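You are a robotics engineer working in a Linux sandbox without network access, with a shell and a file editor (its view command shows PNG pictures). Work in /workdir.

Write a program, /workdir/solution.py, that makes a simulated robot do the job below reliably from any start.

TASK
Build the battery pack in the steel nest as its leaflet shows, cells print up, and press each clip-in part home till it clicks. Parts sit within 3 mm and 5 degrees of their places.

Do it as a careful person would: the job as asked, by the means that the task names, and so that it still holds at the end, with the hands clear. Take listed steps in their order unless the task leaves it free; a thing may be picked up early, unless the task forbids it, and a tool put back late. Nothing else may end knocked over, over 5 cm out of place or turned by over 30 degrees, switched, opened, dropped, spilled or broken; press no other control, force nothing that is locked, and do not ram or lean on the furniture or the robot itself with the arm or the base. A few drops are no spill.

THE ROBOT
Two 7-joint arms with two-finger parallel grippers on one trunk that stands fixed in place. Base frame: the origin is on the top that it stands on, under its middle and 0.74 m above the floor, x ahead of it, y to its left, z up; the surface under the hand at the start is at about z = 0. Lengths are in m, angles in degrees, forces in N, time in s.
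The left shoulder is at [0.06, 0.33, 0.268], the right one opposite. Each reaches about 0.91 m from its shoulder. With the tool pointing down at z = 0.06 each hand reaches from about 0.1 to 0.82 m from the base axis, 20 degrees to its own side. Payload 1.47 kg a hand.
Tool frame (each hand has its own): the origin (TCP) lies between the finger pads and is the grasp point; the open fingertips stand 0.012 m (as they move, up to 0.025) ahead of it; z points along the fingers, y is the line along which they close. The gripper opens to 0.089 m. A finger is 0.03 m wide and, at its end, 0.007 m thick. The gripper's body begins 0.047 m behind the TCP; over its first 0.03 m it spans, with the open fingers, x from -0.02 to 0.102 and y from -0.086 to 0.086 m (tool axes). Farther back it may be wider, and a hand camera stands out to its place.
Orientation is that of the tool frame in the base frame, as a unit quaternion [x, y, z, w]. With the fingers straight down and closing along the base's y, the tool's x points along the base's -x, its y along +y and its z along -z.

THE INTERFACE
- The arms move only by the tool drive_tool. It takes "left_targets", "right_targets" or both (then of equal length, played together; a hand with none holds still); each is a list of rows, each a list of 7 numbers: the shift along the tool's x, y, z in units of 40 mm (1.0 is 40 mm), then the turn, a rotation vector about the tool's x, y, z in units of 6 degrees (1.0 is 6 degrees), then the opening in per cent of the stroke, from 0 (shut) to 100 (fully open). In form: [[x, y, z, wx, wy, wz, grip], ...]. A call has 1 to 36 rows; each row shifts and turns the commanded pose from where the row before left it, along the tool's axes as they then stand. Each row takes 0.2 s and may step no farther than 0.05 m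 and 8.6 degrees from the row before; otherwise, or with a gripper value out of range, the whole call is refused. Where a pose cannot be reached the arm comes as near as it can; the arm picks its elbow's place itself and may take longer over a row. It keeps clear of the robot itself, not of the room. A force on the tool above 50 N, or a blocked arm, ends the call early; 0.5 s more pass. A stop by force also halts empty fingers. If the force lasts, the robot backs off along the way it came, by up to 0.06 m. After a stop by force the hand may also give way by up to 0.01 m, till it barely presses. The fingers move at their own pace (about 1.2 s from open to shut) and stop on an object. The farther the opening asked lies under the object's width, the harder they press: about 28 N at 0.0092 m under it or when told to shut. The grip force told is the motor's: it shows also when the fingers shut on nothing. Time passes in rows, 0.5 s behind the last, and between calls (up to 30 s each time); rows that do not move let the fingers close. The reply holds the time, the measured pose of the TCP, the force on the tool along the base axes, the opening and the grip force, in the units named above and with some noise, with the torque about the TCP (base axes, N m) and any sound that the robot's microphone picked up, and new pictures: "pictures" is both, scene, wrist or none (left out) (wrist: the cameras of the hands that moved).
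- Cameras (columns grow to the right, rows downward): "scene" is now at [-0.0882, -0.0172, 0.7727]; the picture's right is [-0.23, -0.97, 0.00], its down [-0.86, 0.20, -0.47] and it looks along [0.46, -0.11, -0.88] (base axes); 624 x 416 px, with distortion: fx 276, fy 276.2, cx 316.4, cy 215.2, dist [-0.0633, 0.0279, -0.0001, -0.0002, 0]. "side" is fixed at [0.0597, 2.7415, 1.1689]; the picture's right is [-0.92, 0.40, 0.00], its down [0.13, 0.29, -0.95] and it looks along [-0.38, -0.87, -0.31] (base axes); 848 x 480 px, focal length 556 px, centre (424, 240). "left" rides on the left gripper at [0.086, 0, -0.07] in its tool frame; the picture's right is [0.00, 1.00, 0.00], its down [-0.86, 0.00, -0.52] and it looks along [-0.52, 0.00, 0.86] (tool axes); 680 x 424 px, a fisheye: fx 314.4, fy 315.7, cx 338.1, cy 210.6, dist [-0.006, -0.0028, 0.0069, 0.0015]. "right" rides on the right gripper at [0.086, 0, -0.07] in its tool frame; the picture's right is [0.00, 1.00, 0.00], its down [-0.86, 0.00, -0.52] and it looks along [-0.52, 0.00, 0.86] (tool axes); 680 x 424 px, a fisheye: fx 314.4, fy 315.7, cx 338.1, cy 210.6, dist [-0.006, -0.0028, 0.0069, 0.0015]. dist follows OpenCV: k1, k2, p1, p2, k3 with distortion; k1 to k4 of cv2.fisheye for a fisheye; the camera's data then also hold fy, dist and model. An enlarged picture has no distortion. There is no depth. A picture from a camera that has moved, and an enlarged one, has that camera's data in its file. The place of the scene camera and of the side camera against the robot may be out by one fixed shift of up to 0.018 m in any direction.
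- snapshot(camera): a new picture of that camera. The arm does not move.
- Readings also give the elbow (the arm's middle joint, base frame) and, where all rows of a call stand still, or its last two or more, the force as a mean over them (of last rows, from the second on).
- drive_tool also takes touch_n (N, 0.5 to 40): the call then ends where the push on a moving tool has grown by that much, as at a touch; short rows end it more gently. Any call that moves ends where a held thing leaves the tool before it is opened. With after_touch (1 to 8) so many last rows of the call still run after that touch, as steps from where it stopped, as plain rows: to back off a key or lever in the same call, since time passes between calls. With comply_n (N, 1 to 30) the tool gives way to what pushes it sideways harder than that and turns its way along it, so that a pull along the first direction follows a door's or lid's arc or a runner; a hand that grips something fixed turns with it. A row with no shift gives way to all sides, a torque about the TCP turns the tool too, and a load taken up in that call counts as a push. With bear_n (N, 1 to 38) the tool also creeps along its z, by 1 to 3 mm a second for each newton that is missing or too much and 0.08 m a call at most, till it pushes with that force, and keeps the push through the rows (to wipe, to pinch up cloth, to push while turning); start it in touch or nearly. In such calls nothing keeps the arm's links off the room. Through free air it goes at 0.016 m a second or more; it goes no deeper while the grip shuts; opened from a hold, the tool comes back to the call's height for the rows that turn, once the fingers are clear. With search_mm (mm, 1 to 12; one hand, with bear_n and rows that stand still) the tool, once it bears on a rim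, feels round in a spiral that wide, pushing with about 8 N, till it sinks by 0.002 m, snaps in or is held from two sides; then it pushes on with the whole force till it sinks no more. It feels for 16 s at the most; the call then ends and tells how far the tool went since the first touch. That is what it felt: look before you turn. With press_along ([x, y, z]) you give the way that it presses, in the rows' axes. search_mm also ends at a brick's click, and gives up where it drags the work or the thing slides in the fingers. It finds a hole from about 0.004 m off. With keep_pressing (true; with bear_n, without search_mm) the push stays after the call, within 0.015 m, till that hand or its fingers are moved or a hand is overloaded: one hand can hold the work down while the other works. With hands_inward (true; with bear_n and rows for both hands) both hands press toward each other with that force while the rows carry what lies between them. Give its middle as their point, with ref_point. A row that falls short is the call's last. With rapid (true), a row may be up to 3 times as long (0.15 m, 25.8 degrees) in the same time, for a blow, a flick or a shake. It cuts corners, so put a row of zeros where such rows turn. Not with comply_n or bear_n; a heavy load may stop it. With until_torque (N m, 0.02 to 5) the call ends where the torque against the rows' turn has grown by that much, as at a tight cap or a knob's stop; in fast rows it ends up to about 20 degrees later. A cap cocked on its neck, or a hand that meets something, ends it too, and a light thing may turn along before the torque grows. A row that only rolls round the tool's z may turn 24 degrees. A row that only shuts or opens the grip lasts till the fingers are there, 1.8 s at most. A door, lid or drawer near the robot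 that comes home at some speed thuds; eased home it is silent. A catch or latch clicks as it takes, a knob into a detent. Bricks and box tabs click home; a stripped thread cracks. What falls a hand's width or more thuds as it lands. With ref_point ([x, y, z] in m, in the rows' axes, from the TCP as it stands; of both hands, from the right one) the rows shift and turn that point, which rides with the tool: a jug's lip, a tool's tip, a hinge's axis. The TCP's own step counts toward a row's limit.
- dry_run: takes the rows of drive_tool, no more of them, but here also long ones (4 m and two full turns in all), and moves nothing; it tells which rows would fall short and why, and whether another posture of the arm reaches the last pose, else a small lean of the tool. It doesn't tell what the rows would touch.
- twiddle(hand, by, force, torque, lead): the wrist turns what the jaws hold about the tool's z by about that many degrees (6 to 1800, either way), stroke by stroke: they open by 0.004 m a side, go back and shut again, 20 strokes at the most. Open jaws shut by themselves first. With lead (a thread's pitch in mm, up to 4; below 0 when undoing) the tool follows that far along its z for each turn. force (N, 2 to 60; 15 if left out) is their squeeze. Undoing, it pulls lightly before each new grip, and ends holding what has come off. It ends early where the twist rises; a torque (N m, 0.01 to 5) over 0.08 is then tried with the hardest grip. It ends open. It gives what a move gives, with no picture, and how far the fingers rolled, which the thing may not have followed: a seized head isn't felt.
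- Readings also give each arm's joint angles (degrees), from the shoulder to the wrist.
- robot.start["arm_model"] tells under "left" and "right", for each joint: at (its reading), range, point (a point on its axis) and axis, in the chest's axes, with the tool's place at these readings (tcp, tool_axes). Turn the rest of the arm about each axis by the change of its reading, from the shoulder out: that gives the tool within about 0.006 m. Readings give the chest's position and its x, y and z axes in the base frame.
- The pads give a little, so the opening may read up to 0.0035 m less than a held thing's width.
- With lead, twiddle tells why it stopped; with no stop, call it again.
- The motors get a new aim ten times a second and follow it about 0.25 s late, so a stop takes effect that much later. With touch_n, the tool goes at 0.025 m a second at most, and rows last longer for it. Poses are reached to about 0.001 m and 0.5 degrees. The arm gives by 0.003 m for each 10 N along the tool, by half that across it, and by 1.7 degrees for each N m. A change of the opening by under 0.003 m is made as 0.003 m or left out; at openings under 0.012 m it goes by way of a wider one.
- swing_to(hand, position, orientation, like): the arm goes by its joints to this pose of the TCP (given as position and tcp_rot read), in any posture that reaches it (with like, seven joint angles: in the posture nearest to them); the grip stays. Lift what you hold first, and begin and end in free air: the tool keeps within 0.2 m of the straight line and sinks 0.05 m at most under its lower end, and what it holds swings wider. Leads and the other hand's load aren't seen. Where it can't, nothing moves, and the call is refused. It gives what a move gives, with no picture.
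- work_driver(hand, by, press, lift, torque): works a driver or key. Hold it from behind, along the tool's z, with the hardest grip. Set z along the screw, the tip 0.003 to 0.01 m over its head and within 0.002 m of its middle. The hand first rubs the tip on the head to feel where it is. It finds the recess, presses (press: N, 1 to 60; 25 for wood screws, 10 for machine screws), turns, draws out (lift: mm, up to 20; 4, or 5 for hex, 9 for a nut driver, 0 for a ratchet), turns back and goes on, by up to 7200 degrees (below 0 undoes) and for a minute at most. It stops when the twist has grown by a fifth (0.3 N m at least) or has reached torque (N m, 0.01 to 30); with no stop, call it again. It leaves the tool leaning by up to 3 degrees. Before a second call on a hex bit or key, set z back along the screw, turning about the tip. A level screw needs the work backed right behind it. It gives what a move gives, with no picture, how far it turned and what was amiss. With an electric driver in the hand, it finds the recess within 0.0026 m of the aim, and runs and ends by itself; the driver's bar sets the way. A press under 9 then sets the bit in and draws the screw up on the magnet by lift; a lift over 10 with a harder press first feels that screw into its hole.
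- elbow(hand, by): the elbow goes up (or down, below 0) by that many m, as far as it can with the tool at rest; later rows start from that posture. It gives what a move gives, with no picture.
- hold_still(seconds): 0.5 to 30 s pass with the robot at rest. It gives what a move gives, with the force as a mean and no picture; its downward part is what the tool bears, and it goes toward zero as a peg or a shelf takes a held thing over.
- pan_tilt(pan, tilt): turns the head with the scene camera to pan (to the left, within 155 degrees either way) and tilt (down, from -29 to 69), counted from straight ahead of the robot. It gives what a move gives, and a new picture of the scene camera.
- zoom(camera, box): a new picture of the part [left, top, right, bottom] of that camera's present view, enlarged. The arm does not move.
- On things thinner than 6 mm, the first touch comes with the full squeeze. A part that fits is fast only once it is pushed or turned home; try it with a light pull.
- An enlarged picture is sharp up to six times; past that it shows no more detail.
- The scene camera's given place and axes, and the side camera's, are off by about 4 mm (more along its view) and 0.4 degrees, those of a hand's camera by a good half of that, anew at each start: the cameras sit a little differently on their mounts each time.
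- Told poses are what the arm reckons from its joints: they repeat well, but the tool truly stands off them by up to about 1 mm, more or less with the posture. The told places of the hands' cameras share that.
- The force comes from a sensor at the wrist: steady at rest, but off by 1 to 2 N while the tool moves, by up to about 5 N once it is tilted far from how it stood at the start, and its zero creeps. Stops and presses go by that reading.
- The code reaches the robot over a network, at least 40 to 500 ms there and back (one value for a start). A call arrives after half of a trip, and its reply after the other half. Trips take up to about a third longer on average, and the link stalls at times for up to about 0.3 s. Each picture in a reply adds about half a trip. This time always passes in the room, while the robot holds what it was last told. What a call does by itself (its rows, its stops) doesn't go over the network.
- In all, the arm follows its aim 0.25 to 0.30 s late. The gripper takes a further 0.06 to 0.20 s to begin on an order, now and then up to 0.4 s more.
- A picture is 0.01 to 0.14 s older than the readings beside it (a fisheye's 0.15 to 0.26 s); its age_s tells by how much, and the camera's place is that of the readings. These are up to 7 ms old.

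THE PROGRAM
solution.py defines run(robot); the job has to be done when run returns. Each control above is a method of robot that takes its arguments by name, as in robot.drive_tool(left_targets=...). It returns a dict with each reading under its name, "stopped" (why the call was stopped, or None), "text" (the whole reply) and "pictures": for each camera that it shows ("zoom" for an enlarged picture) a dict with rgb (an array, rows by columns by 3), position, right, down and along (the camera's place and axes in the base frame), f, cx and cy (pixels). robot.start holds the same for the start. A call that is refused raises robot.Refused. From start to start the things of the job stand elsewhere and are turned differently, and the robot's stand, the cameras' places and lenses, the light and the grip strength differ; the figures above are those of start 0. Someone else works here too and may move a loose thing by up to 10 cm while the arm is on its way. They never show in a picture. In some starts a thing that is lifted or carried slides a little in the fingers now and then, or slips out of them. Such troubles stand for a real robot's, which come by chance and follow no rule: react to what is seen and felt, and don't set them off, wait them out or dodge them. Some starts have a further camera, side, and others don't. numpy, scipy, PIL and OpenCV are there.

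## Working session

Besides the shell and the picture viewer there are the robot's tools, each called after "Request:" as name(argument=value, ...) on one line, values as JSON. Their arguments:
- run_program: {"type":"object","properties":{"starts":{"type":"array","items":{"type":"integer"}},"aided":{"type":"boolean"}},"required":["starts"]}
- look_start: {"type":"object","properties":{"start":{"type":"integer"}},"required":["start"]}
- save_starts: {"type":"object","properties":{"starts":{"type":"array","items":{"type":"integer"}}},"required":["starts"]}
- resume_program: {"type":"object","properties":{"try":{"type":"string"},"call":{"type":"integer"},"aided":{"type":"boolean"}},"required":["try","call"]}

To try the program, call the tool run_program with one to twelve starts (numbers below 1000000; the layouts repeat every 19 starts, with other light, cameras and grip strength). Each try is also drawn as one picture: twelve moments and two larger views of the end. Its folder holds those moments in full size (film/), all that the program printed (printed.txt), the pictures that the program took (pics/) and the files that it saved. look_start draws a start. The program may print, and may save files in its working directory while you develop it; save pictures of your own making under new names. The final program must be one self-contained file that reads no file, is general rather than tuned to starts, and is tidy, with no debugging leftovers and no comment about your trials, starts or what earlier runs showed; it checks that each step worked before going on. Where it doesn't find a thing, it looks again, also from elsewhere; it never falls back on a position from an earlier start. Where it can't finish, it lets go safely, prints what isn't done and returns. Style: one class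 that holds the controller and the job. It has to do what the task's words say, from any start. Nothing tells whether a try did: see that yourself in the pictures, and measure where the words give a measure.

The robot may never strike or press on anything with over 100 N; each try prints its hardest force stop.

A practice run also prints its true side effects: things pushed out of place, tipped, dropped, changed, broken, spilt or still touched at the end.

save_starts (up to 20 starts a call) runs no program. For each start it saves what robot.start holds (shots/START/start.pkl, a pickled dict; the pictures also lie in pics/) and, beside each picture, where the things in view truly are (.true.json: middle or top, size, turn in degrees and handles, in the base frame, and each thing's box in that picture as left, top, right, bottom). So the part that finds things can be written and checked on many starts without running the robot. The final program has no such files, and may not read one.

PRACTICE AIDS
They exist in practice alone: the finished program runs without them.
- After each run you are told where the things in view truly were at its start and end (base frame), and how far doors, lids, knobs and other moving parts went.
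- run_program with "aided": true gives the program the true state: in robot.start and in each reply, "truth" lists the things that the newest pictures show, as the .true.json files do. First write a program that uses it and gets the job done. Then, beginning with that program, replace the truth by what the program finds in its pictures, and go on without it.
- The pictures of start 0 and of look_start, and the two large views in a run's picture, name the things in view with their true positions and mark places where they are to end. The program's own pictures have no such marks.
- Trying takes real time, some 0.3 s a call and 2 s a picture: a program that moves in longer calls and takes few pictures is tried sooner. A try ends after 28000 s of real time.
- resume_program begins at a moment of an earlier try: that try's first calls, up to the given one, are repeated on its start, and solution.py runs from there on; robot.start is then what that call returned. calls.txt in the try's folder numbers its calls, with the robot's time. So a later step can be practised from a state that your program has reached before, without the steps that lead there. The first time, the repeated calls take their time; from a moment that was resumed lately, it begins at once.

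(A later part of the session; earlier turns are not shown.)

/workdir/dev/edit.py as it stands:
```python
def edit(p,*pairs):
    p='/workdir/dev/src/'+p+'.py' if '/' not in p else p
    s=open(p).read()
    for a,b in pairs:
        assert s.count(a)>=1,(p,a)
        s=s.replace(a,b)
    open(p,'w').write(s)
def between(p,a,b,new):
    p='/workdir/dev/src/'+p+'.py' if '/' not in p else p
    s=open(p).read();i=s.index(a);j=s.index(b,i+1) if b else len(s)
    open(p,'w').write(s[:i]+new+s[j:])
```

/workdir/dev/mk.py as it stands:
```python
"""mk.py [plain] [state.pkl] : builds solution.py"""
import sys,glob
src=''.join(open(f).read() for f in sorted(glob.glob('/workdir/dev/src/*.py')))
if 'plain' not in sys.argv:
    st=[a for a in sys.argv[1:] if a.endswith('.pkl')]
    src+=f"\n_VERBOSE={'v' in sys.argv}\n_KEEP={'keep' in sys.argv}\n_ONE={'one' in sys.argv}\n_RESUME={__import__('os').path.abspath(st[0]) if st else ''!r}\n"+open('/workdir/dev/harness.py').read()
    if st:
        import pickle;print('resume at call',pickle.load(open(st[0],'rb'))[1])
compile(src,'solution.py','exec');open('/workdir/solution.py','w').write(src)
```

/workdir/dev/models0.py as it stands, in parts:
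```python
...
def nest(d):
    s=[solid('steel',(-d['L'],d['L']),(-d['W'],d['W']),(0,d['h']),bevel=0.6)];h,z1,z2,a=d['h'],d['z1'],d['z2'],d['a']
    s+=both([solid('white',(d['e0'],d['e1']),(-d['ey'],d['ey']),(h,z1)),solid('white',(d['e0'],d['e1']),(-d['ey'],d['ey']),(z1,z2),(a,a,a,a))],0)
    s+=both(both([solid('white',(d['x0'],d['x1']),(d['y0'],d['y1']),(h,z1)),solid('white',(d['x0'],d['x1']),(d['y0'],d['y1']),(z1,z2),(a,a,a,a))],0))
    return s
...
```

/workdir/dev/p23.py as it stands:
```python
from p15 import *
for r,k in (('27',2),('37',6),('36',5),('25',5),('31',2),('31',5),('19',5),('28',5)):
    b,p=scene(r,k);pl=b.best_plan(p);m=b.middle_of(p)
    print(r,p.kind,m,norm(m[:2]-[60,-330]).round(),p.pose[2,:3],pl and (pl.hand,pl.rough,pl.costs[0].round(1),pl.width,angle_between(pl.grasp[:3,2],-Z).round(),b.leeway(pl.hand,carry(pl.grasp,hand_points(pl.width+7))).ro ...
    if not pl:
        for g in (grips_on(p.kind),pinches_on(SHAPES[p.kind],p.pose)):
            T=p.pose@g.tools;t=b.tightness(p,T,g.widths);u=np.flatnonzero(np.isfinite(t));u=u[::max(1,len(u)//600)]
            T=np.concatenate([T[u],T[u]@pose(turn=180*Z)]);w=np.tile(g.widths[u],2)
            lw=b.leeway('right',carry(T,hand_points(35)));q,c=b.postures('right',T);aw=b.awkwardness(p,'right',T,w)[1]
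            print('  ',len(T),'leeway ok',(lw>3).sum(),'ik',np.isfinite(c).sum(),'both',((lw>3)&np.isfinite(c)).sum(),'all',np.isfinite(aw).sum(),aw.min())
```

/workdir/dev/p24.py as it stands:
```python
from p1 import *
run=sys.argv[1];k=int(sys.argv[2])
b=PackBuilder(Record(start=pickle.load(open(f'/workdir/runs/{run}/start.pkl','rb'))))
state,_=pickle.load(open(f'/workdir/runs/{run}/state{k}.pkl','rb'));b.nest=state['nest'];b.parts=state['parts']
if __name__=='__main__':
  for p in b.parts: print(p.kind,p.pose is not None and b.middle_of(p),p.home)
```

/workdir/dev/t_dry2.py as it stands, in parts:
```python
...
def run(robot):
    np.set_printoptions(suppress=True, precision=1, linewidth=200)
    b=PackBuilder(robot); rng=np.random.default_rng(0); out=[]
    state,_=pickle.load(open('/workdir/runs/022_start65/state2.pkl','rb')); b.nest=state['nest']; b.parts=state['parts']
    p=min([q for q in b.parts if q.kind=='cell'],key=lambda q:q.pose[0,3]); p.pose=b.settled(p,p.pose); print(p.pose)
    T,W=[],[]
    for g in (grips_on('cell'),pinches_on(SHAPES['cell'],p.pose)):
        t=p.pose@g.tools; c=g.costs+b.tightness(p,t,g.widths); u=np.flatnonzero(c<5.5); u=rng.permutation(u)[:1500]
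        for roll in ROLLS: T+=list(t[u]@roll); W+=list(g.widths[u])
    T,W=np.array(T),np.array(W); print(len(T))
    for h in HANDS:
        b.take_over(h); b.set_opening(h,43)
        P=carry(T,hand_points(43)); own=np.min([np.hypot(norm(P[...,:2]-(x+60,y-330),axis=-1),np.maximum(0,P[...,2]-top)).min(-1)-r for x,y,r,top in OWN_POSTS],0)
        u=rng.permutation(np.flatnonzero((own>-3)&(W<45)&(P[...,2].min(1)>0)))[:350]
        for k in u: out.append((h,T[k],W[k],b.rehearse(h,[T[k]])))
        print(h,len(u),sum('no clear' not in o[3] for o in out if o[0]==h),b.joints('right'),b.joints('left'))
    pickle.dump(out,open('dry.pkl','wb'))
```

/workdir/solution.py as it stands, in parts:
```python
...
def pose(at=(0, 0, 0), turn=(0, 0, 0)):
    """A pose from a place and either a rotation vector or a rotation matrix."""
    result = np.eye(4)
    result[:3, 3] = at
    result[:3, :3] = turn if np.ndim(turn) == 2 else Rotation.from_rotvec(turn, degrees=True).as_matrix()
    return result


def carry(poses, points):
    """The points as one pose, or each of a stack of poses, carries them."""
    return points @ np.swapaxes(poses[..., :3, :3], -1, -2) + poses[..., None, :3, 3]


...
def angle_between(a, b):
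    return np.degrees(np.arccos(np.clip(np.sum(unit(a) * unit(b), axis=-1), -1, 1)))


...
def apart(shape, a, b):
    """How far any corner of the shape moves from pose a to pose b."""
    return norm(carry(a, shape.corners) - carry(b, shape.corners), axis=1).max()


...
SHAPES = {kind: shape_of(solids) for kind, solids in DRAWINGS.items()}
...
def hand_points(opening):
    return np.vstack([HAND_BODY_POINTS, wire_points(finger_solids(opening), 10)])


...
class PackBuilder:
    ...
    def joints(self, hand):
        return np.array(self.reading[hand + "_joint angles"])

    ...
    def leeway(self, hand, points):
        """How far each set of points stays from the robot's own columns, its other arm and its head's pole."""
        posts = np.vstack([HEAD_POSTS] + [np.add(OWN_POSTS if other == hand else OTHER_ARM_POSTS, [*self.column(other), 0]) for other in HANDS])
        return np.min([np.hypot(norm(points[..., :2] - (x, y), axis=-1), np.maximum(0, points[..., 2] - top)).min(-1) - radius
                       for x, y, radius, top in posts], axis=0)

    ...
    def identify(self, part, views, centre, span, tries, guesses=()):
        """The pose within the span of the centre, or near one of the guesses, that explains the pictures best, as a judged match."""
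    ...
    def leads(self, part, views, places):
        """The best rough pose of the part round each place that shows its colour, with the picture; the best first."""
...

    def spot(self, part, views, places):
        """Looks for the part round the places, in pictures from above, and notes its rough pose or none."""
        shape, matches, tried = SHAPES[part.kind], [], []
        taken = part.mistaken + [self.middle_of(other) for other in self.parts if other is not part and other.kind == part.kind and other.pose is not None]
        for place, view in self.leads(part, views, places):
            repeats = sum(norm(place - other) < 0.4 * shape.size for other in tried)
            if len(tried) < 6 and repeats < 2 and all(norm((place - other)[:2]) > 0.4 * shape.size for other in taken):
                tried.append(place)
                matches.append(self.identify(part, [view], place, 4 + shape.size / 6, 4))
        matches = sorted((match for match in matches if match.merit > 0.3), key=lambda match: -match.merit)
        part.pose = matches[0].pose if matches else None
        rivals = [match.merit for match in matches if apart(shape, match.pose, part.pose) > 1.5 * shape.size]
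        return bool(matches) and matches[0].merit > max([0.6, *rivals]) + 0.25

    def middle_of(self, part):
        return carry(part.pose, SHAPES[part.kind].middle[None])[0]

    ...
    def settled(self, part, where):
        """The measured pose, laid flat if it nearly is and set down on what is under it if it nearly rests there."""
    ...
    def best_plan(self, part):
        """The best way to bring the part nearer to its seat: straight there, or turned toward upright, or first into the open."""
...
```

```bash
cd /workdir/dev; cat > e1.py <<'EOF'
from edit import *
between('60_find','    def spot(self','    def middle_of','''    def ruled_out(self, part, place):
        """Whether the place has been mistaken for the part's, or its twin lies there."""
        twins_at = [self.middle_of(other) for other in self.parts
                    if other is not part and other.kind == part.kind and other.pose is not None and not other.home]
        return any(norm((place - other)[:2]) < 0.4 * SHAPES[part.kind].size for other in part.mistaken + twins_at)

    def spot(self, part, views, places):
        """Looks for the part round the places, in pictures from above, and notes its rough pose. False if that is in doubt."""
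        shape, matches, tried = SHAPES[part.kind], [], []
        for place, view in self.leads(part, views, places):
            repeats = sum(norm(place - other) < 0.4 * shape.size for other in tried)
            if len(tried) < 6 and repeats < 2 and not self.ruled_out(part, place):
                tried.append(place)
                match = self.identify(part, [view], place, 4 + shape.size / 6, 4)
                if match.merit > 0.3 and not self.ruled_out(part, carry(match.pose, shape.middle[None])[0]):
                    matches.append(match)
        matches.sort(key=lambda match: -match.merit)
        part.pose = matches[0].pose if matches else None
        rivals = [match.merit for match in matches if apart(shape, match.pose, part.pose) > 1.5 * shape.size]
        return bool(matches) and matches[0].merit > max([0.6, *rivals]) + 0.25

''')
edit('/workdir/dev/t_dry2.py',("p.pose=b.settled(p,p.pose); print(p.pose)","b.parts[4].pose=None; p.pose=b.nest@pose((111.9,-250.6,-8),4.2*Z)"),("c<5.5","c<4.5"))
EOF
python e1.py; python mk.py plain; cat > p25.py <<'EOF'
import sys;sys.argv[1:]=['022_start65','2']
from p24 import *
p=b.parts[2];b.parts[4].pose=None;p.pose=b.nest@pose((111.9,-250.6,-8),4.2*Z)
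pl=b.best_plan(p);print(pl and (pl.hand,pl.rough,pl.costs[0].round(1),pl.width,angle_between(pl.grasp[:3,2],-Z).round(),b.leeway(pl.hand,carry(pl.grasp,hand_points(pl.width+7))).round(),pl.joints.round()))
EOF
python p25.py; python p23.py | sed 's/np.float64//g'; cat t_dry2.py >> ../solution.py
```

```text
('right', False, np.float64(6.2), np.float64(35.9), np.float64(20.0), np.float64(4.0), array([ 95., -23.,  11., 177.,  10.,  46.,   1.]))
27 cell [  21.13 -195.12    5.05] 140.0 [-0.  0.  1.] ('right', False, (6.1), (35.9), (20.0), (4.0), array([ 94., -23.,  11., 177.,  10.,  47.,   1.]))
37 terminal block [ 179.94 -304.01   11.95] 123.0 [ 0.84  0.55 -0.  ] ('right', True, (8.3), (34.0), (20.0), (30.0), array([ -0., -29.,  11., 178.,  10.,  51.,  -0.]))
36 tab bridge [  60.92 -221.26    5.1 ] 109.0 [ 1. -0. -0.] ('right', True, (14.5), (33.0), (40.0), (8.0), array([ 65.,  -7.,  -1., 169.,  15.,  58.,   8.]))
25 tab bridge [ 141.23 -390.99   13.1 ] 102.0 [1. 0. 0.] ('right', False, (12.6), (28.0), (35.0), (7.0), array([-75., -17.,  -2., 175.,  18.,  55.,  13.]))
31 cell [ 149.92 -248.77    9.44] 121.0 [-0.08 -0.07  0.99] ('right', True, (9.6), (55.0), (40.0), (6.0), array([ 48., -17.,  46., 175., -12.,  52., 155.]))
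31 tab bridge [ 173.33 -366.82    8.77] 119.0 [ 0.92 -0.    0.39] ('right', False, (8.0), (28.0), (57.0), (4.0), array([-45., -49., 108., 164.,  26.,  65., 128.]))
19 tab bridge [ 127.65 -207.3     5.1 ] 140.0 [ 1.  0. -0.] ('right', True, (11.0), (30.0), (20.0), (41.0), array([ 45., -24.,  11., 177.,  14.,  47.,   6.]))
28 tab bridge [  32.06 -444.64    5.1 ] 118.0 [ 1. -0. -0.] ('right', False, (8.7), (28.0), (55.0), (8.0), array([ -80.,  -43., -107.,  167.,  -22.,   60., -132.]))
```

Request:
run_program(starts=[65], aided=true)

```text
start 65: the program ran to its end; ended at 122 s after 710 calls; force stops 0; side effects: none; picture: runs/030_start65/film.png
truly, at the start (base frame, m): pack chassis middle [0.279, 0.216, 0.022], turned 118.0 degrees; pack cell middle [0.02, -0.196, 0.005], turned -86.0 degrees; spacer pad middle [0.403, -0.12, 0.01], turned 152.0 degrees; pack cell middle [0.299, -0.241, 0.013], turned -90.0 degrees; protection board middle [0.447, -0.24, 0.021], turned -90.0 degrees; tab bridge middle [0.094, -0.121, 0.005], turned 172.0 degrees; terminal block middle [0.331, -0.349, 0.014], turned -134.0 degrees; fuse middle [0.385, -0.359, 0.011], turned -105.0 degrees; pack cover middle [0.419, 0.088, 0.023], turned -114.0 degrees; terminal cap middle [0.427, -0.308, 0.014], turned -54.0 degrees; pack kit board middle [0.335, -0.08, 0.008], turned -90.0 degrees; pack leaflet middle [0.618, -0.178, 0.133], turned -88.0 degrees; assembly nest middle [0.27, -0.08, 0.018], turned -90.0 degrees; new anvil middle [0.365, 0.25, 0.019], turned -90.0 degrees; anvil holder middle [0.365, 0.25, 0.005], turned -90.0 degrees; die leaflet middle [0.604, 0.4, 0.133], turned -90.0 degrees
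truly, at the end (base frame, m): pack chassis middle [0.279, 0.216, 0.022], turned 118.0 degrees; pack cell middle [0.02, -0.196, 0.005], turned -86.0 degrees; spacer pad middle [0.403, -0.12, 0.01], turned 152.0 degrees; pack cell middle [0.299, -0.241, 0.013], turned -90.0 degrees; protection board middle [0.447, -0.24, 0.021], turned -90.0 degrees; tab bridge middle [0.094, -0.121, 0.005], turned 172.0 degrees; terminal block middle [0.331, -0.349, 0.014], turned -134.0 degrees; fuse middle [0.385, -0.359, 0.011], turned -105.0 degrees; pack cover middle [0.419, 0.088, 0.023], turned -114.0 degrees; terminal cap middle [0.427, -0.308, 0.014], turned -54.0 degrees; folded work t-shirt middle [0.124, -0.829, 0.029], turned -89.0 degrees; work t-shirt middle [0.134, -0.544, 0.046], its own corners (two of the hem, then the upper outer ends) [[0.092, -0.641, 0.002], [0.11, -0.61, 0.002], [0.174, -0.641, 0.031], [0.16, -0.639, 0.004]], the middle of its top edge [0.156, -0.485, 0.079], 12% lying open; folded work t-shirt middle [0.141, -0.824, 0.009], turned -91.0 degrees; stop bar middle [0.293, 0.4, 0.096], turned -90.0 degrees; upper die shoe middle [0.287, 0.4, 0.073], turned -90.0 degrees; burnt anvil middle [0.385, 0.52, 0.014], turned -90.0 degrees
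4882
right 350 305 [  72.5  -44.8  -43.2  131.3  -29.1   85.2 -138.7] [ -30.   -20.4  -37.2  115.8  -12.4   80.7 -123.5]
left 350 161 [ 18.5 -54.4 -58.  112.2 -44.5 100.6 -94.3] [ -30.   -20.4  -37.2  115.9  -12.4   80.7 -123.5]
```

```bash
cd /workdir/dev; ls; wc -l src/*; cat mk.py; cat edit.py
```

```text
a.png
a_dry.py
a_dry2.py
a_dry3.py
b.png
b1.py
b2.py
b3.py
b4.py
base0.py
body_d.pkl
bund.py
bundle.py
cal.pkl
cal2.pkl
core0.py
data.py
dry_feat.pkl
e1.py
e10.py
e2.py
e3.py
e4.py
e5.py
e6.py
e7.py
e8.py
e9.py
edit.py
fit1.py
fit2.py
fits0.pkl
fits1.pkl
harness.py
lg.sh
lst.py
m0.png
m1.png
mj.py
mk.py
mkx.sh
ml.py
mlog.py
models0.py
mont.py
o0.txt
o1.txt
old55.py
p1.py
p10.py
p11.py
p12.py
p13.py
p13_0.txt
p13_1.txt
p13f.py
p14.py
p15.py
p16.py
p17.py
p18.py
p19.py
p2.py
p20.py
p21.py
p22.py
p23.py
p24.py
p25.py
p3.py
p4.py
p5.py
p6.py
p7.py
p8.py
p9.py
r3.py
rect.py
rect2.py
scenes.pkl
src
src_014
src_017
t_body.py
t_collect.py
t_dry.py
t_dry2.py
t_fing.py
t_fuse.py
t_pole.py
t_reach.py
t_tour.py
v.txt
white.pkl
   73 src/00_geometry.py
  269 src/10_shapes.py
  104 src/15_grips.py
  123 src/20_pictures.py
   19 src/30_class.py
  251 src/40_arm.py
   79 src/50_camera.py
  135 src/55_match.py
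  140 src/60_find.py
  145 src/70_plan.py
  239 src/80_handle.py
   89 src/90_job.py
 1666 total
"""mk.py [plain] [state.pkl] : builds solution.py"""
import sys,glob
src=''.join(open(f).read() for f in sorted(glob.glob('/workdir/dev/src/*.py')))
if 'plain' not in sys.argv:
    st=[a for a in sys.argv[1:] if a.endswith('.pkl')]
    src+=f"\n_VERBOSE={'v' in sys.argv}\n_KEEP={'keep' in sys.argv}\n_ONE={'one' in sys.argv}\n_RESUME={__import__('os').path.abspath(st[0]) if st else ''!r}\n"+open('/workdir/dev/harness.py').read()
    if st:
        import pickle;print('resume at call',pickle.load(open(st[0],'rb'))[1])
compile(src,'solution.py','exec');open('/workdir/solution.py','w').write(src)
def edit(p,*pairs):
    p='/workdir/dev/src/'+p+'.py' if '/' not in p else p
    s=open(p).read()
    for a,b in pairs:
        assert s.count(a)>=1,(p,a)
        s=s.replace(a,b)
    open(p,'w').write(s)
def between(p,a,b,new):
    p='/workdir/dev/src/'+p+'.py' if '/' not in p else p
    s=open(p).read();i=s.index(a);j=s.index(b,i+1) if b else len(s)
    open(p,'w').write(s[:i]+new+s[j:])
```

```bash
cd /workdir/dev; cat src/00_geometry.py src/10_shapes.py src/15_grips.py
```

```text
"""Builds the battery pack in its steel nest, as the leaflet shows.

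Every part is found and measured with the hand cameras, by matching its drawing against the edges
and colours in the pictures. A planner picks a grip that is clear both where the part lies and
where it goes; a part that lies wrong is first stood up on the kit board. Each part is looked at
again in the hand and in its seat, and the clip-in parts are pressed home with the shut fingertips.

Lengths are in mm, angles in degrees, forces in N. A pose is a 4 x 4 matrix.
"""
import functools
import itertools
from types import SimpleNamespace as Record

import cv2
import numpy as np
from numpy.lib.stride_tricks import sliding_window_view
from numpy.linalg import inv, norm
from scipy.spatial.transform import Rotation

# ---------------------------------------------------------------------------------- geometry

X, Y, Z = np.eye(3)
HANDS = ("right", "left")


def pose(at=(0, 0, 0), turn=(0, 0, 0)):
    """A pose from a place and either a rotation vector or a rotation matrix."""
    result = np.eye(4)
    result[:3, 3] = at
    result[:3, :3] = turn if np.ndim(turn) == 2 else Rotation.from_rotvec(turn, degrees=True).as_matrix()
    return result


def carry(poses, points):
    """The points as one pose, or each of a stack of poses, carries them."""
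    return points @ np.swapaxes(poses[..., :3, :3], -1, -2) + poses[..., None, :3, 3]


def shifted(poses, by):
    result = poses.copy()
    result[..., :3, 3] += by
    return result


def turn_between(a, b):
    """The rotation vector from pose a to pose b, in a's axes."""
    return Rotation.from_matrix(a[:3, :3].T @ b[:3, :3]).as_rotvec(degrees=True)


def blend(a, b, share):
    return shifted(a, share * (b[:3, 3] - a[:3, 3])) @ pose(turn=share * turn_between(a, b))


def unit(vectors):
    return vectors / (norm(vectors, axis=-1, keepdims=True) + 1e-12)


def angle_between(a, b):
    return np.degrees(np.arccos(np.clip(np.sum(unit(a) * unit(b), axis=-1), -1, 1)))


def spaced(low, high, step):
    """Evenly spaced values from low to high, both included, at most step apart."""
    return np.linspace(low, high, int(np.ceil(abs(high - low) / step - 1e-9)) + 1)


def lattice(*axes):
    return np.array(list(itertools.product(*axes)), float)


POINTING_DOWN = pose(turn=180 * Y)
ROLLS = (np.eye(4), pose(turn=180 * Z))

# ------------------------------------------------------------------------------------ shapes
# A shape is a list of six-sided solids. Each part is drawn as it sits in the pack: the origin is
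# under its middle, x points to the pack's terminal end and z up.

FACES = np.array([[0, 2, 3, 1], [4, 5, 7, 6], [0, 1, 5, 4], [2, 6, 7, 3], [0, 4, 6, 2], [1, 3, 7, 5]])
EDGES = [(*sorted(set(FACES[i]) & set(FACES[j])), i, j)
         for i, j in itertools.combinations(range(6), 2) if set(FACES[i]) & set(FACES[j])]


def solid(colour, x, y, z, taper=0.0, bevel=0.0):
    """A box from its three ranges; one number stands for a range about zero.

    taper draws the top in: on all sides, or by (low x, high x, low y, high y).
    """
    x, y, z = (r if np.ndim(r) else (-r, r) for r in (x, y, z))
    corners = lattice(z, y, x)[:, ::-1].copy()
    x0, x1, y0, y1 = np.broadcast_to(taper, 4)
    corners[4:, :2] += [[x0, y0], [-x1, y0], [x0, -y1], [-x1, -y1]]
    return [Record(colour=colour, corners=corners, bevel=bevel)]


def placed(solids, where):
    return [Record(colour=s.colour, corners=carry(where, s.corners), bevel=s.bevel) for s in solids]


def paired(solids, axis=1):
    """The solids together with their mirror images along the axis."""
    flip = 1 - 2 * np.eye(3)[axis]
    order = np.arange(8) ^ (1 << axis)
    return solids + [Record(colour=s.colour, corners=s.corners[order] * flip, bevel=s.bevel) for s in solids]


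def post(colour, x, y, z, taper):
    """A box whose top, between the last two heights, is drawn in."""
    return solid(colour, x, y, z[:2]) + solid(colour, x, y, z[1:], taper)


def socket(colour, at, outer, inner, z, lead_in):
    """Four walls round a hole that widens between the last two heights."""
    sides = post(colour, outer[0], (inner[1], outer[1]), z, (0, 0, lead_in, 0))
    ends = post(colour, (inner[0], outer[0]), outer[1], z, (lead_in, 0, 0, 0))
    return placed(paired(sides) + paired(ends, 0), pose((*at, 0)))


DRAWINGS = {
    "nest": solid("steel", 88, 41.8, (3, 15), bevel=0.6)
    + paired(post("white", (73.7, 81.2), 18, (15, 17.5, 20.3), 1.45), 0)
    + paired(paired(post("white", (48.2, 68.2), (27.55, 35.1), (15, 17.5, 20.3), 1.45), 0)),
    "kit board": solid("beige", 280, (-85, 215), (-8, 0)),
    "holders": socket("grey", (250, 96.5), (10, 15), (7, 12), (0, 3.5, 5), 1)
    + socket("grey", (250, 25), (6, 12.7), (0.9, 7.6), (0, 5.5, 6.1), 0.35)
    + solid("grey", (130, 135), (87, 112), (0, 8)) + solid("grey", (185, 190), (87, 112), (0, 8))
    + solid("grey", (145, 175), (163, 191), (0, 8)),
    "chassis": solid("black", 73, 26.95, (0, 7.75), bevel=0.6)
    + paired(post("black", (-66.9, -54.1), (18.64, 24.06), (7.75, 27.9, 29.9), 1.17)
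             + post("black", (-1.95, 10.7), (18.64, 24.06), (7.75, 27.9, 29.9), 1.17)
             + post("black", (10.65, 14.1), (12.05, 24.06), (7.75, 27.9, 29.9), 1.0)
             + post("black", (66.8, 70.5), (21, 24.06), (7.75, 13.9, 15.8), 1.0))
    + post("black", (-69.1, -66.7), 24.06, (7.75, 27.9, 29.9), 1.0)
    + socket("black", (22.35, 0), (7.8, 16.8), (5.3, 14.35), (7.75, 9.8, 11.3), 0.94),
    "protection board": solid("green", 16.95, 20.4, (0, 1.35))
    + socket("white", (8, 0), (8.8, 13.8), (6.23, 11.24), (1.35, 4.5, 6), 1.03)
    + socket("black", (-9, 0), (4.44, 10.85), (1.08, 7.47), (1.35, 8, 10), 1.25),
    "cell": solid("blue", 38, 17.95, (0, 10), bevel=1.2) + solid("amber", (31.2, 37.2), 17, (10, 10.1))
    + paired(solid("steel", (38, 44.3), (3.9, 9.1), (4.9, 5.2))),
    "spacer pad": solid("pink", 37.95, 18, (0, 4), bevel=0.3),
    "tab bridge": solid("white", 4, 12.9, (0, 1.2), -1.1) + solid("white", 5.1, 14, (1.2, 23.1))
    + paired(solid("copper", (-5.1, -0.5), (3.5, 9.5), (23.1, 23.2))),
    "terminal block": solid("black", 5.1, 10.1, (0, 1.3), -0.9) + post("black", 6, 11, (1.3, 31.6, 33.5), 1.26)
    + paired(solid("gold", 3.6, (0.5, 3.9), (33.5, 33.6)) + solid("gold", 3.6, (4.9, 8.3), (33.5, 33.6))),
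    "fuse": solid("red", 2.45, 9.5, (6.6, 18.45), bevel=0.5) + paired(solid("steel", 0.3, (2, 7.2), (0, 6.6))),
    "cover": paired(solid("yellow", 73.1, (24.5, 26.95), (0, 27.3)) + solid("yellow", 73.1, (11.6, 26.95), (27.3, 29.8)))
    + paired(solid("yellow", (70.7, 73.1), 26.95, (0, 27.3)), 0)
    + solid("yellow", (-73.1, 49.5), 26.95, (27.3, 29.8)) + solid("yellow", (62.8, 73.1), 26.95, (27.3, 29.8))
    + solid("black", (-61, 28.8), 19.75, (29.8, 29.95)),
    "terminal cap": solid("orange", 9.05, 14.05, (7.2, 10.75))
    + placed(socket("orange", (0, 0), (9, 14), (6.23, 11.23), (0, 5.7, 7.2), 0.96), pose((0, 0, 7.2), 180 * Y)),
}


def planes_of(solids):
    """The outward planes of the solids' faces: solid, face, (normal, offset)."""
    quads = np.array([s.corners for s in solids])[:, FACES]
    normals = unit(np.cross(quads[:, :, 2] - quads[:, :, 0], quads[:, :, 3] - quads[:, :, 1]))
    return np.dstack([normals, -np.sum(normals * quads.mean(2), axis=2)])


def heights_over(planes, points):
    """How far the points are outside the planes: face, solid, point."""
    return np.swapaxes(planes, 0, 1).astype(np.float32) @ np.c_[points, np.ones(len(points))].T.astype(np.float32)


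def inside(planes, points):
    return (heights_over(planes, points).max(0) < 0).any(0)


def hidden(planes, points, eye):
    """Which of the points one of the solids hides from the eye."""
    start, end = heights_over(planes, points) + 0.02, heights_over(planes, eye[None]) + 0.02
    near = ~((start > 0) & (end > 0)).any(0).all(1)
    start, slope = start[:, near], end[:, near] - start[:, near]
    crossing = -start / np.where(np.abs(slope) < 1e-6, 1e-6, slope)
    enter = np.where(slope < 0, crossing, 0).max(0, initial=0)
    leave = np.where(slope >= 0, crossing, 1).min(0, initial=1)
    return (enter < leave - 1e-4).any(0)


def edge_samples(solids, planes, step):
    """Points along the edges that show, with the edge's direction and its two faces' normals."""
    rows = []
    for body, faces in zip(solids, planes):
        for a, b, i, j in EDGES:
            along = body.corners[b] - body.corners[a]
            count = max(1, round(norm(along) / step)) if norm(along) > 1.4 else 0
            rows += [[*(body.corners[a] + along * (k + 0.5) / count), *unit(along), *faces[i, :3], *faces[j, :3], body.bevel]
                     for k in range(count)]
    rows = np.array(rows)
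    points, along, first, second = (rows[:, k:k + 3] for k in (0, 3, 6, 9))
    buried, seam = True, False
    for own, other in ((first, second), (second, first)):
        inward = np.cross(along, own)
        inward *= -np.sign(np.sum(inward * other, axis=1))[:, None]
        covered = inside(planes, points + 0.2 * inward + 0.1 * own)
        goes_on = inside(planes, points - 0.2 * inward - 0.03 * own) & ~inside(planes, points - 0.2 * inward + 0.03 * own)
        buried, seam = buried & covered, seam | (goes_on & ~covered)
    rows = rows[~(buried | seam)]
    return Record(points=rows[:, :3], along=rows[:, 3:6], first=rows[:, 6:9], second=rows[:, 9:12], bevel=rows[:, 12:])


def face_samples(solids, planes, step):
    """Points spread over the faces that show, with their normals, colours and areas."""
    points, normals, colours, areas = [], [], [], []
    for body, faces in zip(solids, planes):
        for (a, b, c, d), plane in zip(body.corners[FACES], faces):
            sides = norm(b - a), norm(d - a)
            if min(sides) < 1.2:
                continue
            shares = lattice(*[(np.arange(n) + 0.5) / n for n in (max(2, round(side / step)) for side in sides)])
            for u, v in shares:
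                points.append((1 - v) * ((1 - u) * a + u * b) + v * ((1 - u) * d + u * c))
                normals.append(plane[:3])
                colours.append(body.colour)
                areas.append(sides[0] * sides[1] / len(shares))
    points, normals, colours, areas = map(np.array, (points, normals, colours, areas))
    show = ~inside(planes, points + 0.05 * normals)
    return Record(points=points[show], normals=normals[show], colours=colours[show], areas=areas[show])


def shape_of(solids):
    corners = np.concatenate([s.corners for s in solids])
    low, high = corners.min(0), corners.max(0)
    size, planes = norm(high - low), planes_of(solids)
    return Record(solids=solids, planes=planes, corners=corners, low=low, high=high, middle=(low + high) / 2, size=size,
                  edges=edge_samples(solids, planes, size / 40), faces=face_samples(solids, planes, size / 18))


def apart(shape, a, b):
    """How far any corner of the shape moves from pose a to pose b."""
    return norm(carry(a, shape.corners) - carry(b, shape.corners), axis=1).max()


def twins(shape, where, axes):
    """The pose, and what a half turn about each of the axes through the shape's middle makes of it."""
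    return [where] + [where @ pose(shape.middle) @ pose(turn=180 * axis) @ pose(-shape.middle) for axis in axes]


def levelled(shape, where):
    """The pose turned about the shape's middle till it lies flat, with its lowest point as high as before."""
    up = np.argmax(np.abs(where[2, :3]))
    middle = pose(carry(where, shape.middle[None])[0])
    flat = middle @ pose(turn=Rotation.align_vectors([Z], [where[:3, up] * np.sign(where[2, up])])[0].as_matrix()) @ inv(middle) @ where
    return shifted(flat, (carry(where, shape.corners)[:, 2].min() - carry(flat, shape.corners)[:, 2].min()) * Z)


def resting_turns(shape, tilts):
    """The ways in which a shape can lie: on any face that it can stand on, the broad ones also tilted."""
    turns, extent = [], shape.high - shape.low
    for up in np.vstack([np.eye(3), -np.eye(3)]):
        footing = extent[up == 0].min() / (extent @ np.abs(up))
        if footing > 0.1:
            flat = pose(turn=Rotation.align_vectors([Z], [up])[0].as_matrix())
            leans = [pose(turn=tilt * np.array([np.cos(a), np.sin(a), 0])) for tilt in tilts if footing > 0.9
                     for a in np.linspace(0, 2 * np.pi, tilt // 2, endpoint=False)]
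            turns += [pose(turn=yaw * Z) @ lean @ flat for lean in [np.eye(4)] + leans for yaw in range(0, 360, 9)]
    return np.array(turns) @ pose(-shape.middle)


SHAPES = {kind: shape_of(solids) for kind, solids in DRAWINGS.items()}
SHAPES["kit"] = shape_of(DRAWINGS["kit board"] + DRAWINGS["nest"])
RESTING = {kind: resting_turns(shape, (12, 24)) for kind, shape in SHAPES.items()}
RESTING["kit"] = np.array([pose(turn=yaw * Z) for yaw in range(0, 360, 2)]) @ pose(-SHAPES["kit"].middle)

# The colour that tells which way round a part lies, where its outline hardly does.
MARKS = {"tab bridge": "copper", "terminal block": "gold", "cell": "amber"}

# The parts that squash in a grip.
SOFT = {"spacer pad"}

# The axes about which a half turn leaves a part as it was.
SYMMETRIES = {"spacer pad": (X, Y, Z), "terminal block": (Z,), "fuse": (Z,), "terminal cap": (Z,)}

# The leaflet's steps: the part, its place on the chassis, and whether it clips in.
STEPS = [("chassis", (0, 0, 0), False), ("protection board", (48, 0, 11.2), True), ("cell", (-28, 0, 7.8), False),
         ("spacer pad", (-28, 0, 17.8), False), ("cell", (-28, 0, 21.8), False), ("tab bridge", (22.35, 0, 7.8), True),
         ("terminal block", (56, 0, 12.6), True), ("fuse", (39, 0, 14.6), True), ("cover", (0, 0, 7.8), True),
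         ("terminal cap", (56, 0, 39), True)]
CHASSIS_IN_NEST = pose((0, 0, 15))
BLOCK_IN_HOLDER = pose((250, 96.5, 0))
FUSE_IN_HOLDER = pose((250, 25, 0))
FUSE_HOLDER = shape_of(placed(DRAWINGS["holders"][8:16], inv(FUSE_IN_HOLDER)))

# The hand, in its tool frame.

PAD_HALF_WIDTH = 14.7
PAD_LENGTH = 38.8
FULL_OPENING = 88.9
HAND_BODY = (solid("white", 27, 52, (-100, -47)) + solid("white", 38, 50, (-170, -100))
             + solid("black", (-62, -35), 18, (-127, -82)) + solid("black", (68, 108), 24, (-106, -65))
             + solid("white", 48, 48, (-290, -170)))


def finger_reach(opening):
    """How far the fingertips stand ahead of the tool's origin."""
    return 24.05 - 55 * (1 - np.sqrt(1 - ((opening / 2 - 9) / 55) ** 2))


def fingertips(opening):
    """The pad, the plate and the rib of each finger."""
    side, tip = opening / 2, finger_reach(opening)
    return paired(solid("black", PAD_HALF_WIDTH, (side - 0.1, side + 2.1), (tip - PAD_LENGTH, tip), bevel=0.4)
                  + solid("black", 15.5, (side + 2.1, side + 7.1), (tip - PAD_LENGTH, tip - 0.9))
                  + solid("black", 7.6, (side + 7.1, side + 14), (tip - PAD_LENGTH, tip - 10.3)))


def finger_solids(opening):
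    side, root = opening / 2, finger_reach(opening) - PAD_LENGTH
    return fingertips(opening) + paired(solid("black", 14, (side + 1, side + 46), (-60, root), (0, 0, 0, 26)))


def wire_points(solids, step):
    """Points along all edges of the solids."""
    return np.concatenate([np.linspace(s.corners[a], s.corners[b], int(norm(s.corners[b] - s.corners[a]) / step) + 2)
                           for s in solids for a, b, _, _ in EDGES])


HAND_BODY_POINTS = np.concatenate([wire_points(HAND_BODY, 25), face_samples(HAND_BODY, planes_of(HAND_BODY), 25).points])


def hand_points(opening):
    return np.vstack([HAND_BODY_POINTS, wire_points(finger_solids(opening), 10)])


OPEN_FINGERS = shape_of(fingertips(FULL_OPENING))
ARM_COLUMN = solid("white", 55, 55, (0, 14)) + solid("white", 42, 42, (0, 340))
HEAD_POLE = solid("black", (-110, 35), 40, (0, 800))

# The room that a hand leaves to the robot itself, as upright posts: x, y, radius and height.
HEAD_POSTS = [(-50, 0, 50, 800)]
OWN_POSTS = [(0, 0, 69, 140), (0, 0, 55, 280), (20, 0, 60, 60)]
OTHER_ARM_POSTS = [(0, 0, 115, 650)]
POSTURE_SEEDS = np.array([[0, 0, 0, 120, 0, 60, 0], [-60, 0, 60, 140, 60, 60, 0], [60, 0, -60, 140, -60, 60, 0],
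                          [0, 10, 30, 150, 140, 0, 0], [0, 10, -30, 150, -140, 0, 0]], float)

# Room that is left for whatever else stands on the table: round the kit board (in the nest's
# frame), and everywhere as long as the kit board has not been found.
OUTSKIRTS = (solid("", (370, 900), 700, (0, 140)) + solid("", (-900, -400), 700, (0, 140)) + solid("", (-400, -305), 700, (0, 30))
             + [s for k in range(8) for s in solid("", 900, (250 + 20 * k, 700), (0, 35 * (k + 1)))])
UNEXPLORED = solid("", 1200, 1200, (0, 250))


# ------------------------------------------------------------------------------------- grips

SIDE_ROOM = 3.5
LEAST_ROOM = 0.4
SQUEEZE = 5.0
RECOIL = 1.0
PROBES = 1.2 * np.array([0 * X, X, -X, Y, -Y])
EXTRA_MOVE = 2.5
HARDEST_PUSH = 47.0
GIVE = np.array([0.15, 0.15, 0.3])

# How far above its seat a clip-in part may stand in its socket before it is pressed.
SLACK = {"protection board": 3.5, "tab bridge": 2.5, "terminal block": 3.5, "fuse": 6.3, "cover": 5, "terminal cap": 5}

# The fuse stands by itself only once its blades have been pushed some way in.
SETTING_FORCE = {"fuse": 11}


@functools.cache
def sweep_points(width, opening):
    """Points on the fingers' ends as they move between the width and the opening."""
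    tip = finger_reach(np.clip(18, width, opening))
    inner, outer = width / 2 + 0.4, opening / 2 + 7.1
    across = spaced(inner, outer, 3.6)
    points = np.vstack([lattice(spaced(-15.5, 15.5, 3.5), across, [tip]), lattice([-15.5, 15.5], across, tip - spaced(3.5, 39, 3.6)),
                        lattice([-7.6, 0, 7.6], [outer + 3.5, outer + 7], tip - spaced(10.3, 39, 7))])
    return np.vstack([points, points * [1, -1, 1]])


def grips_across(shape, handle, axis):
    """The ways to pinch a handle, given by its corners, along one of the shape's axes."""
    width = np.ptp(handle[:, axis])
    ends = [handle[np.abs(handle[:, axis] - end) < 0.3] for end in (handle[:, axis].min(), handle[:, axis].max())]
    low, high = np.max([end.min(0) for end in ends], axis=0), np.min([end.max(0) for end in ends], axis=0)
    area = np.delete(high - low, axis).prod()
    if width > 65 or area < 8:
        return
    face = (low + high) / 2 + lattice(*[(np.arange(n) + 0.5) / n - 0.5 for n in np.int32(np.clip(2 * (high - low), 1, 30))]) * (high - low)
    for pitch in range(0, 360, 5):
        turn = pose(turn=np.roll(np.eye(3), axis - 1, axis=0)) @ pose(turn=pitch * Y)
        flat, rim, whole = (carry(inv(turn), points - shape.middle) for points in (face, lattice(*zip(low, high)), shape.corners))
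        ways = lattice(spaced(-24, 24, 2), rim[:, 2].min() + np.r_[1.5:5:0.5, 5:10, 10:26:2])
        bite = np.minimum(PAD_HALF_WIDTH - np.abs(flat[:, 0] - ways[:, :1]), ways[:, 1:] - flat[:, 2])
        contact = np.clip(bite / 2.5, 0, 1) * area / len(face)
        held = contact.sum(1) + 1e-9
        lever = norm((contact @ face / held[:, None] - shape.middle)[:, :2], axis=1)
        cost = np.log(120 / np.minimum(held, 120)) + lever / 10 + (ways[:, 0] / 30) ** 2 + 0.2 * (pitch % 90 > 0)
        for k in np.flatnonzero((held > 2.5) & (ways[:, 1] - whole[:, 2].min() < 55)):
            yield pose(shape.middle) @ turn @ pose((ways[k, 0], 0, ways[k, 1] - finger_reach(width))), width, cost[k], 360 * axis + pitch


def grip_table(rows, rough):
    tools, widths, costs, families = (np.array([row[k] for row in rows]) for k in range(4))
    return Record(tools=tools.reshape(-1, 4, 4), widths=widths, costs=costs, families=families, rough=rough)


@functools.lru_cache(maxsize=1)
def grips_on(kind):
    """The ways to take a part between the pads: the tool's poses in its frame, the widths and how poor each hold is.

    Grips of one family differ only in where they take the part, not in the tool's direction. The
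    protection board can also be taken by its white socket, with the fingertips just above its chips.
    """
    shape = SHAPES[kind]
    rows = [row for axis in range(3) for row in grips_across(shape, shape.corners, axis)]
    if kind == "protection board":
        handle = np.concatenate([body.corners for body in shape.solids if body.colour == "white"])
        rows += [(tool, width, cost, family + 1080) for tool, width, cost, family in grips_across(shape, handle, 1)
                 if carry(tool, sweep_points(width, width))[:, 2].min() > handle[:, 2].min() + 1.6]
    return grip_table(rows, rough=False)


def pinches_on(shape, where):
    """Rough grips on a part however it lies: the fingers close level, from any side, on what is between them."""
    rows, points = [], np.vstack([shape.edges.points, shape.faces.points])
    level = where[:2, np.argmin(np.abs(where[2, :3]))]
    facing = pose(carry(where, shape.middle[None])[0], np.degrees(np.arctan2(level[1], level[0])) * Z)
    for family, (yaw, pitch) in enumerate(lattice(range(0, 180, 15), range(-40, 41, 20))):
        turn = inv(where) @ facing @ pose(turn=yaw * Z) @ POINTING_DOWN @ pose(turn=pitch * Y)
        local = carry(inv(turn), points)
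        width, skew = np.ceil(np.ptp(local[:, 1])), np.degrees(np.arccos(min(1, np.abs(turn[:3, 1]).max())))
        for x, depth in lattice(spaced(-21, 21, 3), local[:, 2].min() + np.r_[2:6:0.5, 6:16, 16:26:2]) if width <= 65 else ():
            held = local[(np.abs(local[:, 0] - x) < PAD_HALF_WIDTH - 1) & (local[:, 2] < depth - 1)]
            if len(held) > 5 and np.ptp(held[:, 1]) > 0.7 * width:
                area = np.ptp(held[:, 0]) * np.ptp(held[:, 2]) + 1
                cost = np.log(120 / min(area, 120)) + abs(held[:, 0].mean()) / 10 + (x / 30) ** 2 + (skew / 25) ** 2
                rows.append((turn @ pose((x, (local[:, 1].min() + local[:, 1].max()) / 2, depth - finger_reach(width))), width, cost, family))
    return grip_table(rows, rough=True)


def batches(widths):
    """Each of the finite widths with the indices of the grips that have it, a few hundred at a time."""
    for width in set(widths[np.isfinite(widths)]):
        use = np.flatnonzero(widths == width)
        for first in range(0, len(use), 500):
            yield width, use[first:first + 500]


def turns_to_go(where):
    """How many quarter turns a part that lies like this is from upright."""
    return np.round(angle_between(where[..., :3, 2], Z) / 90)
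```

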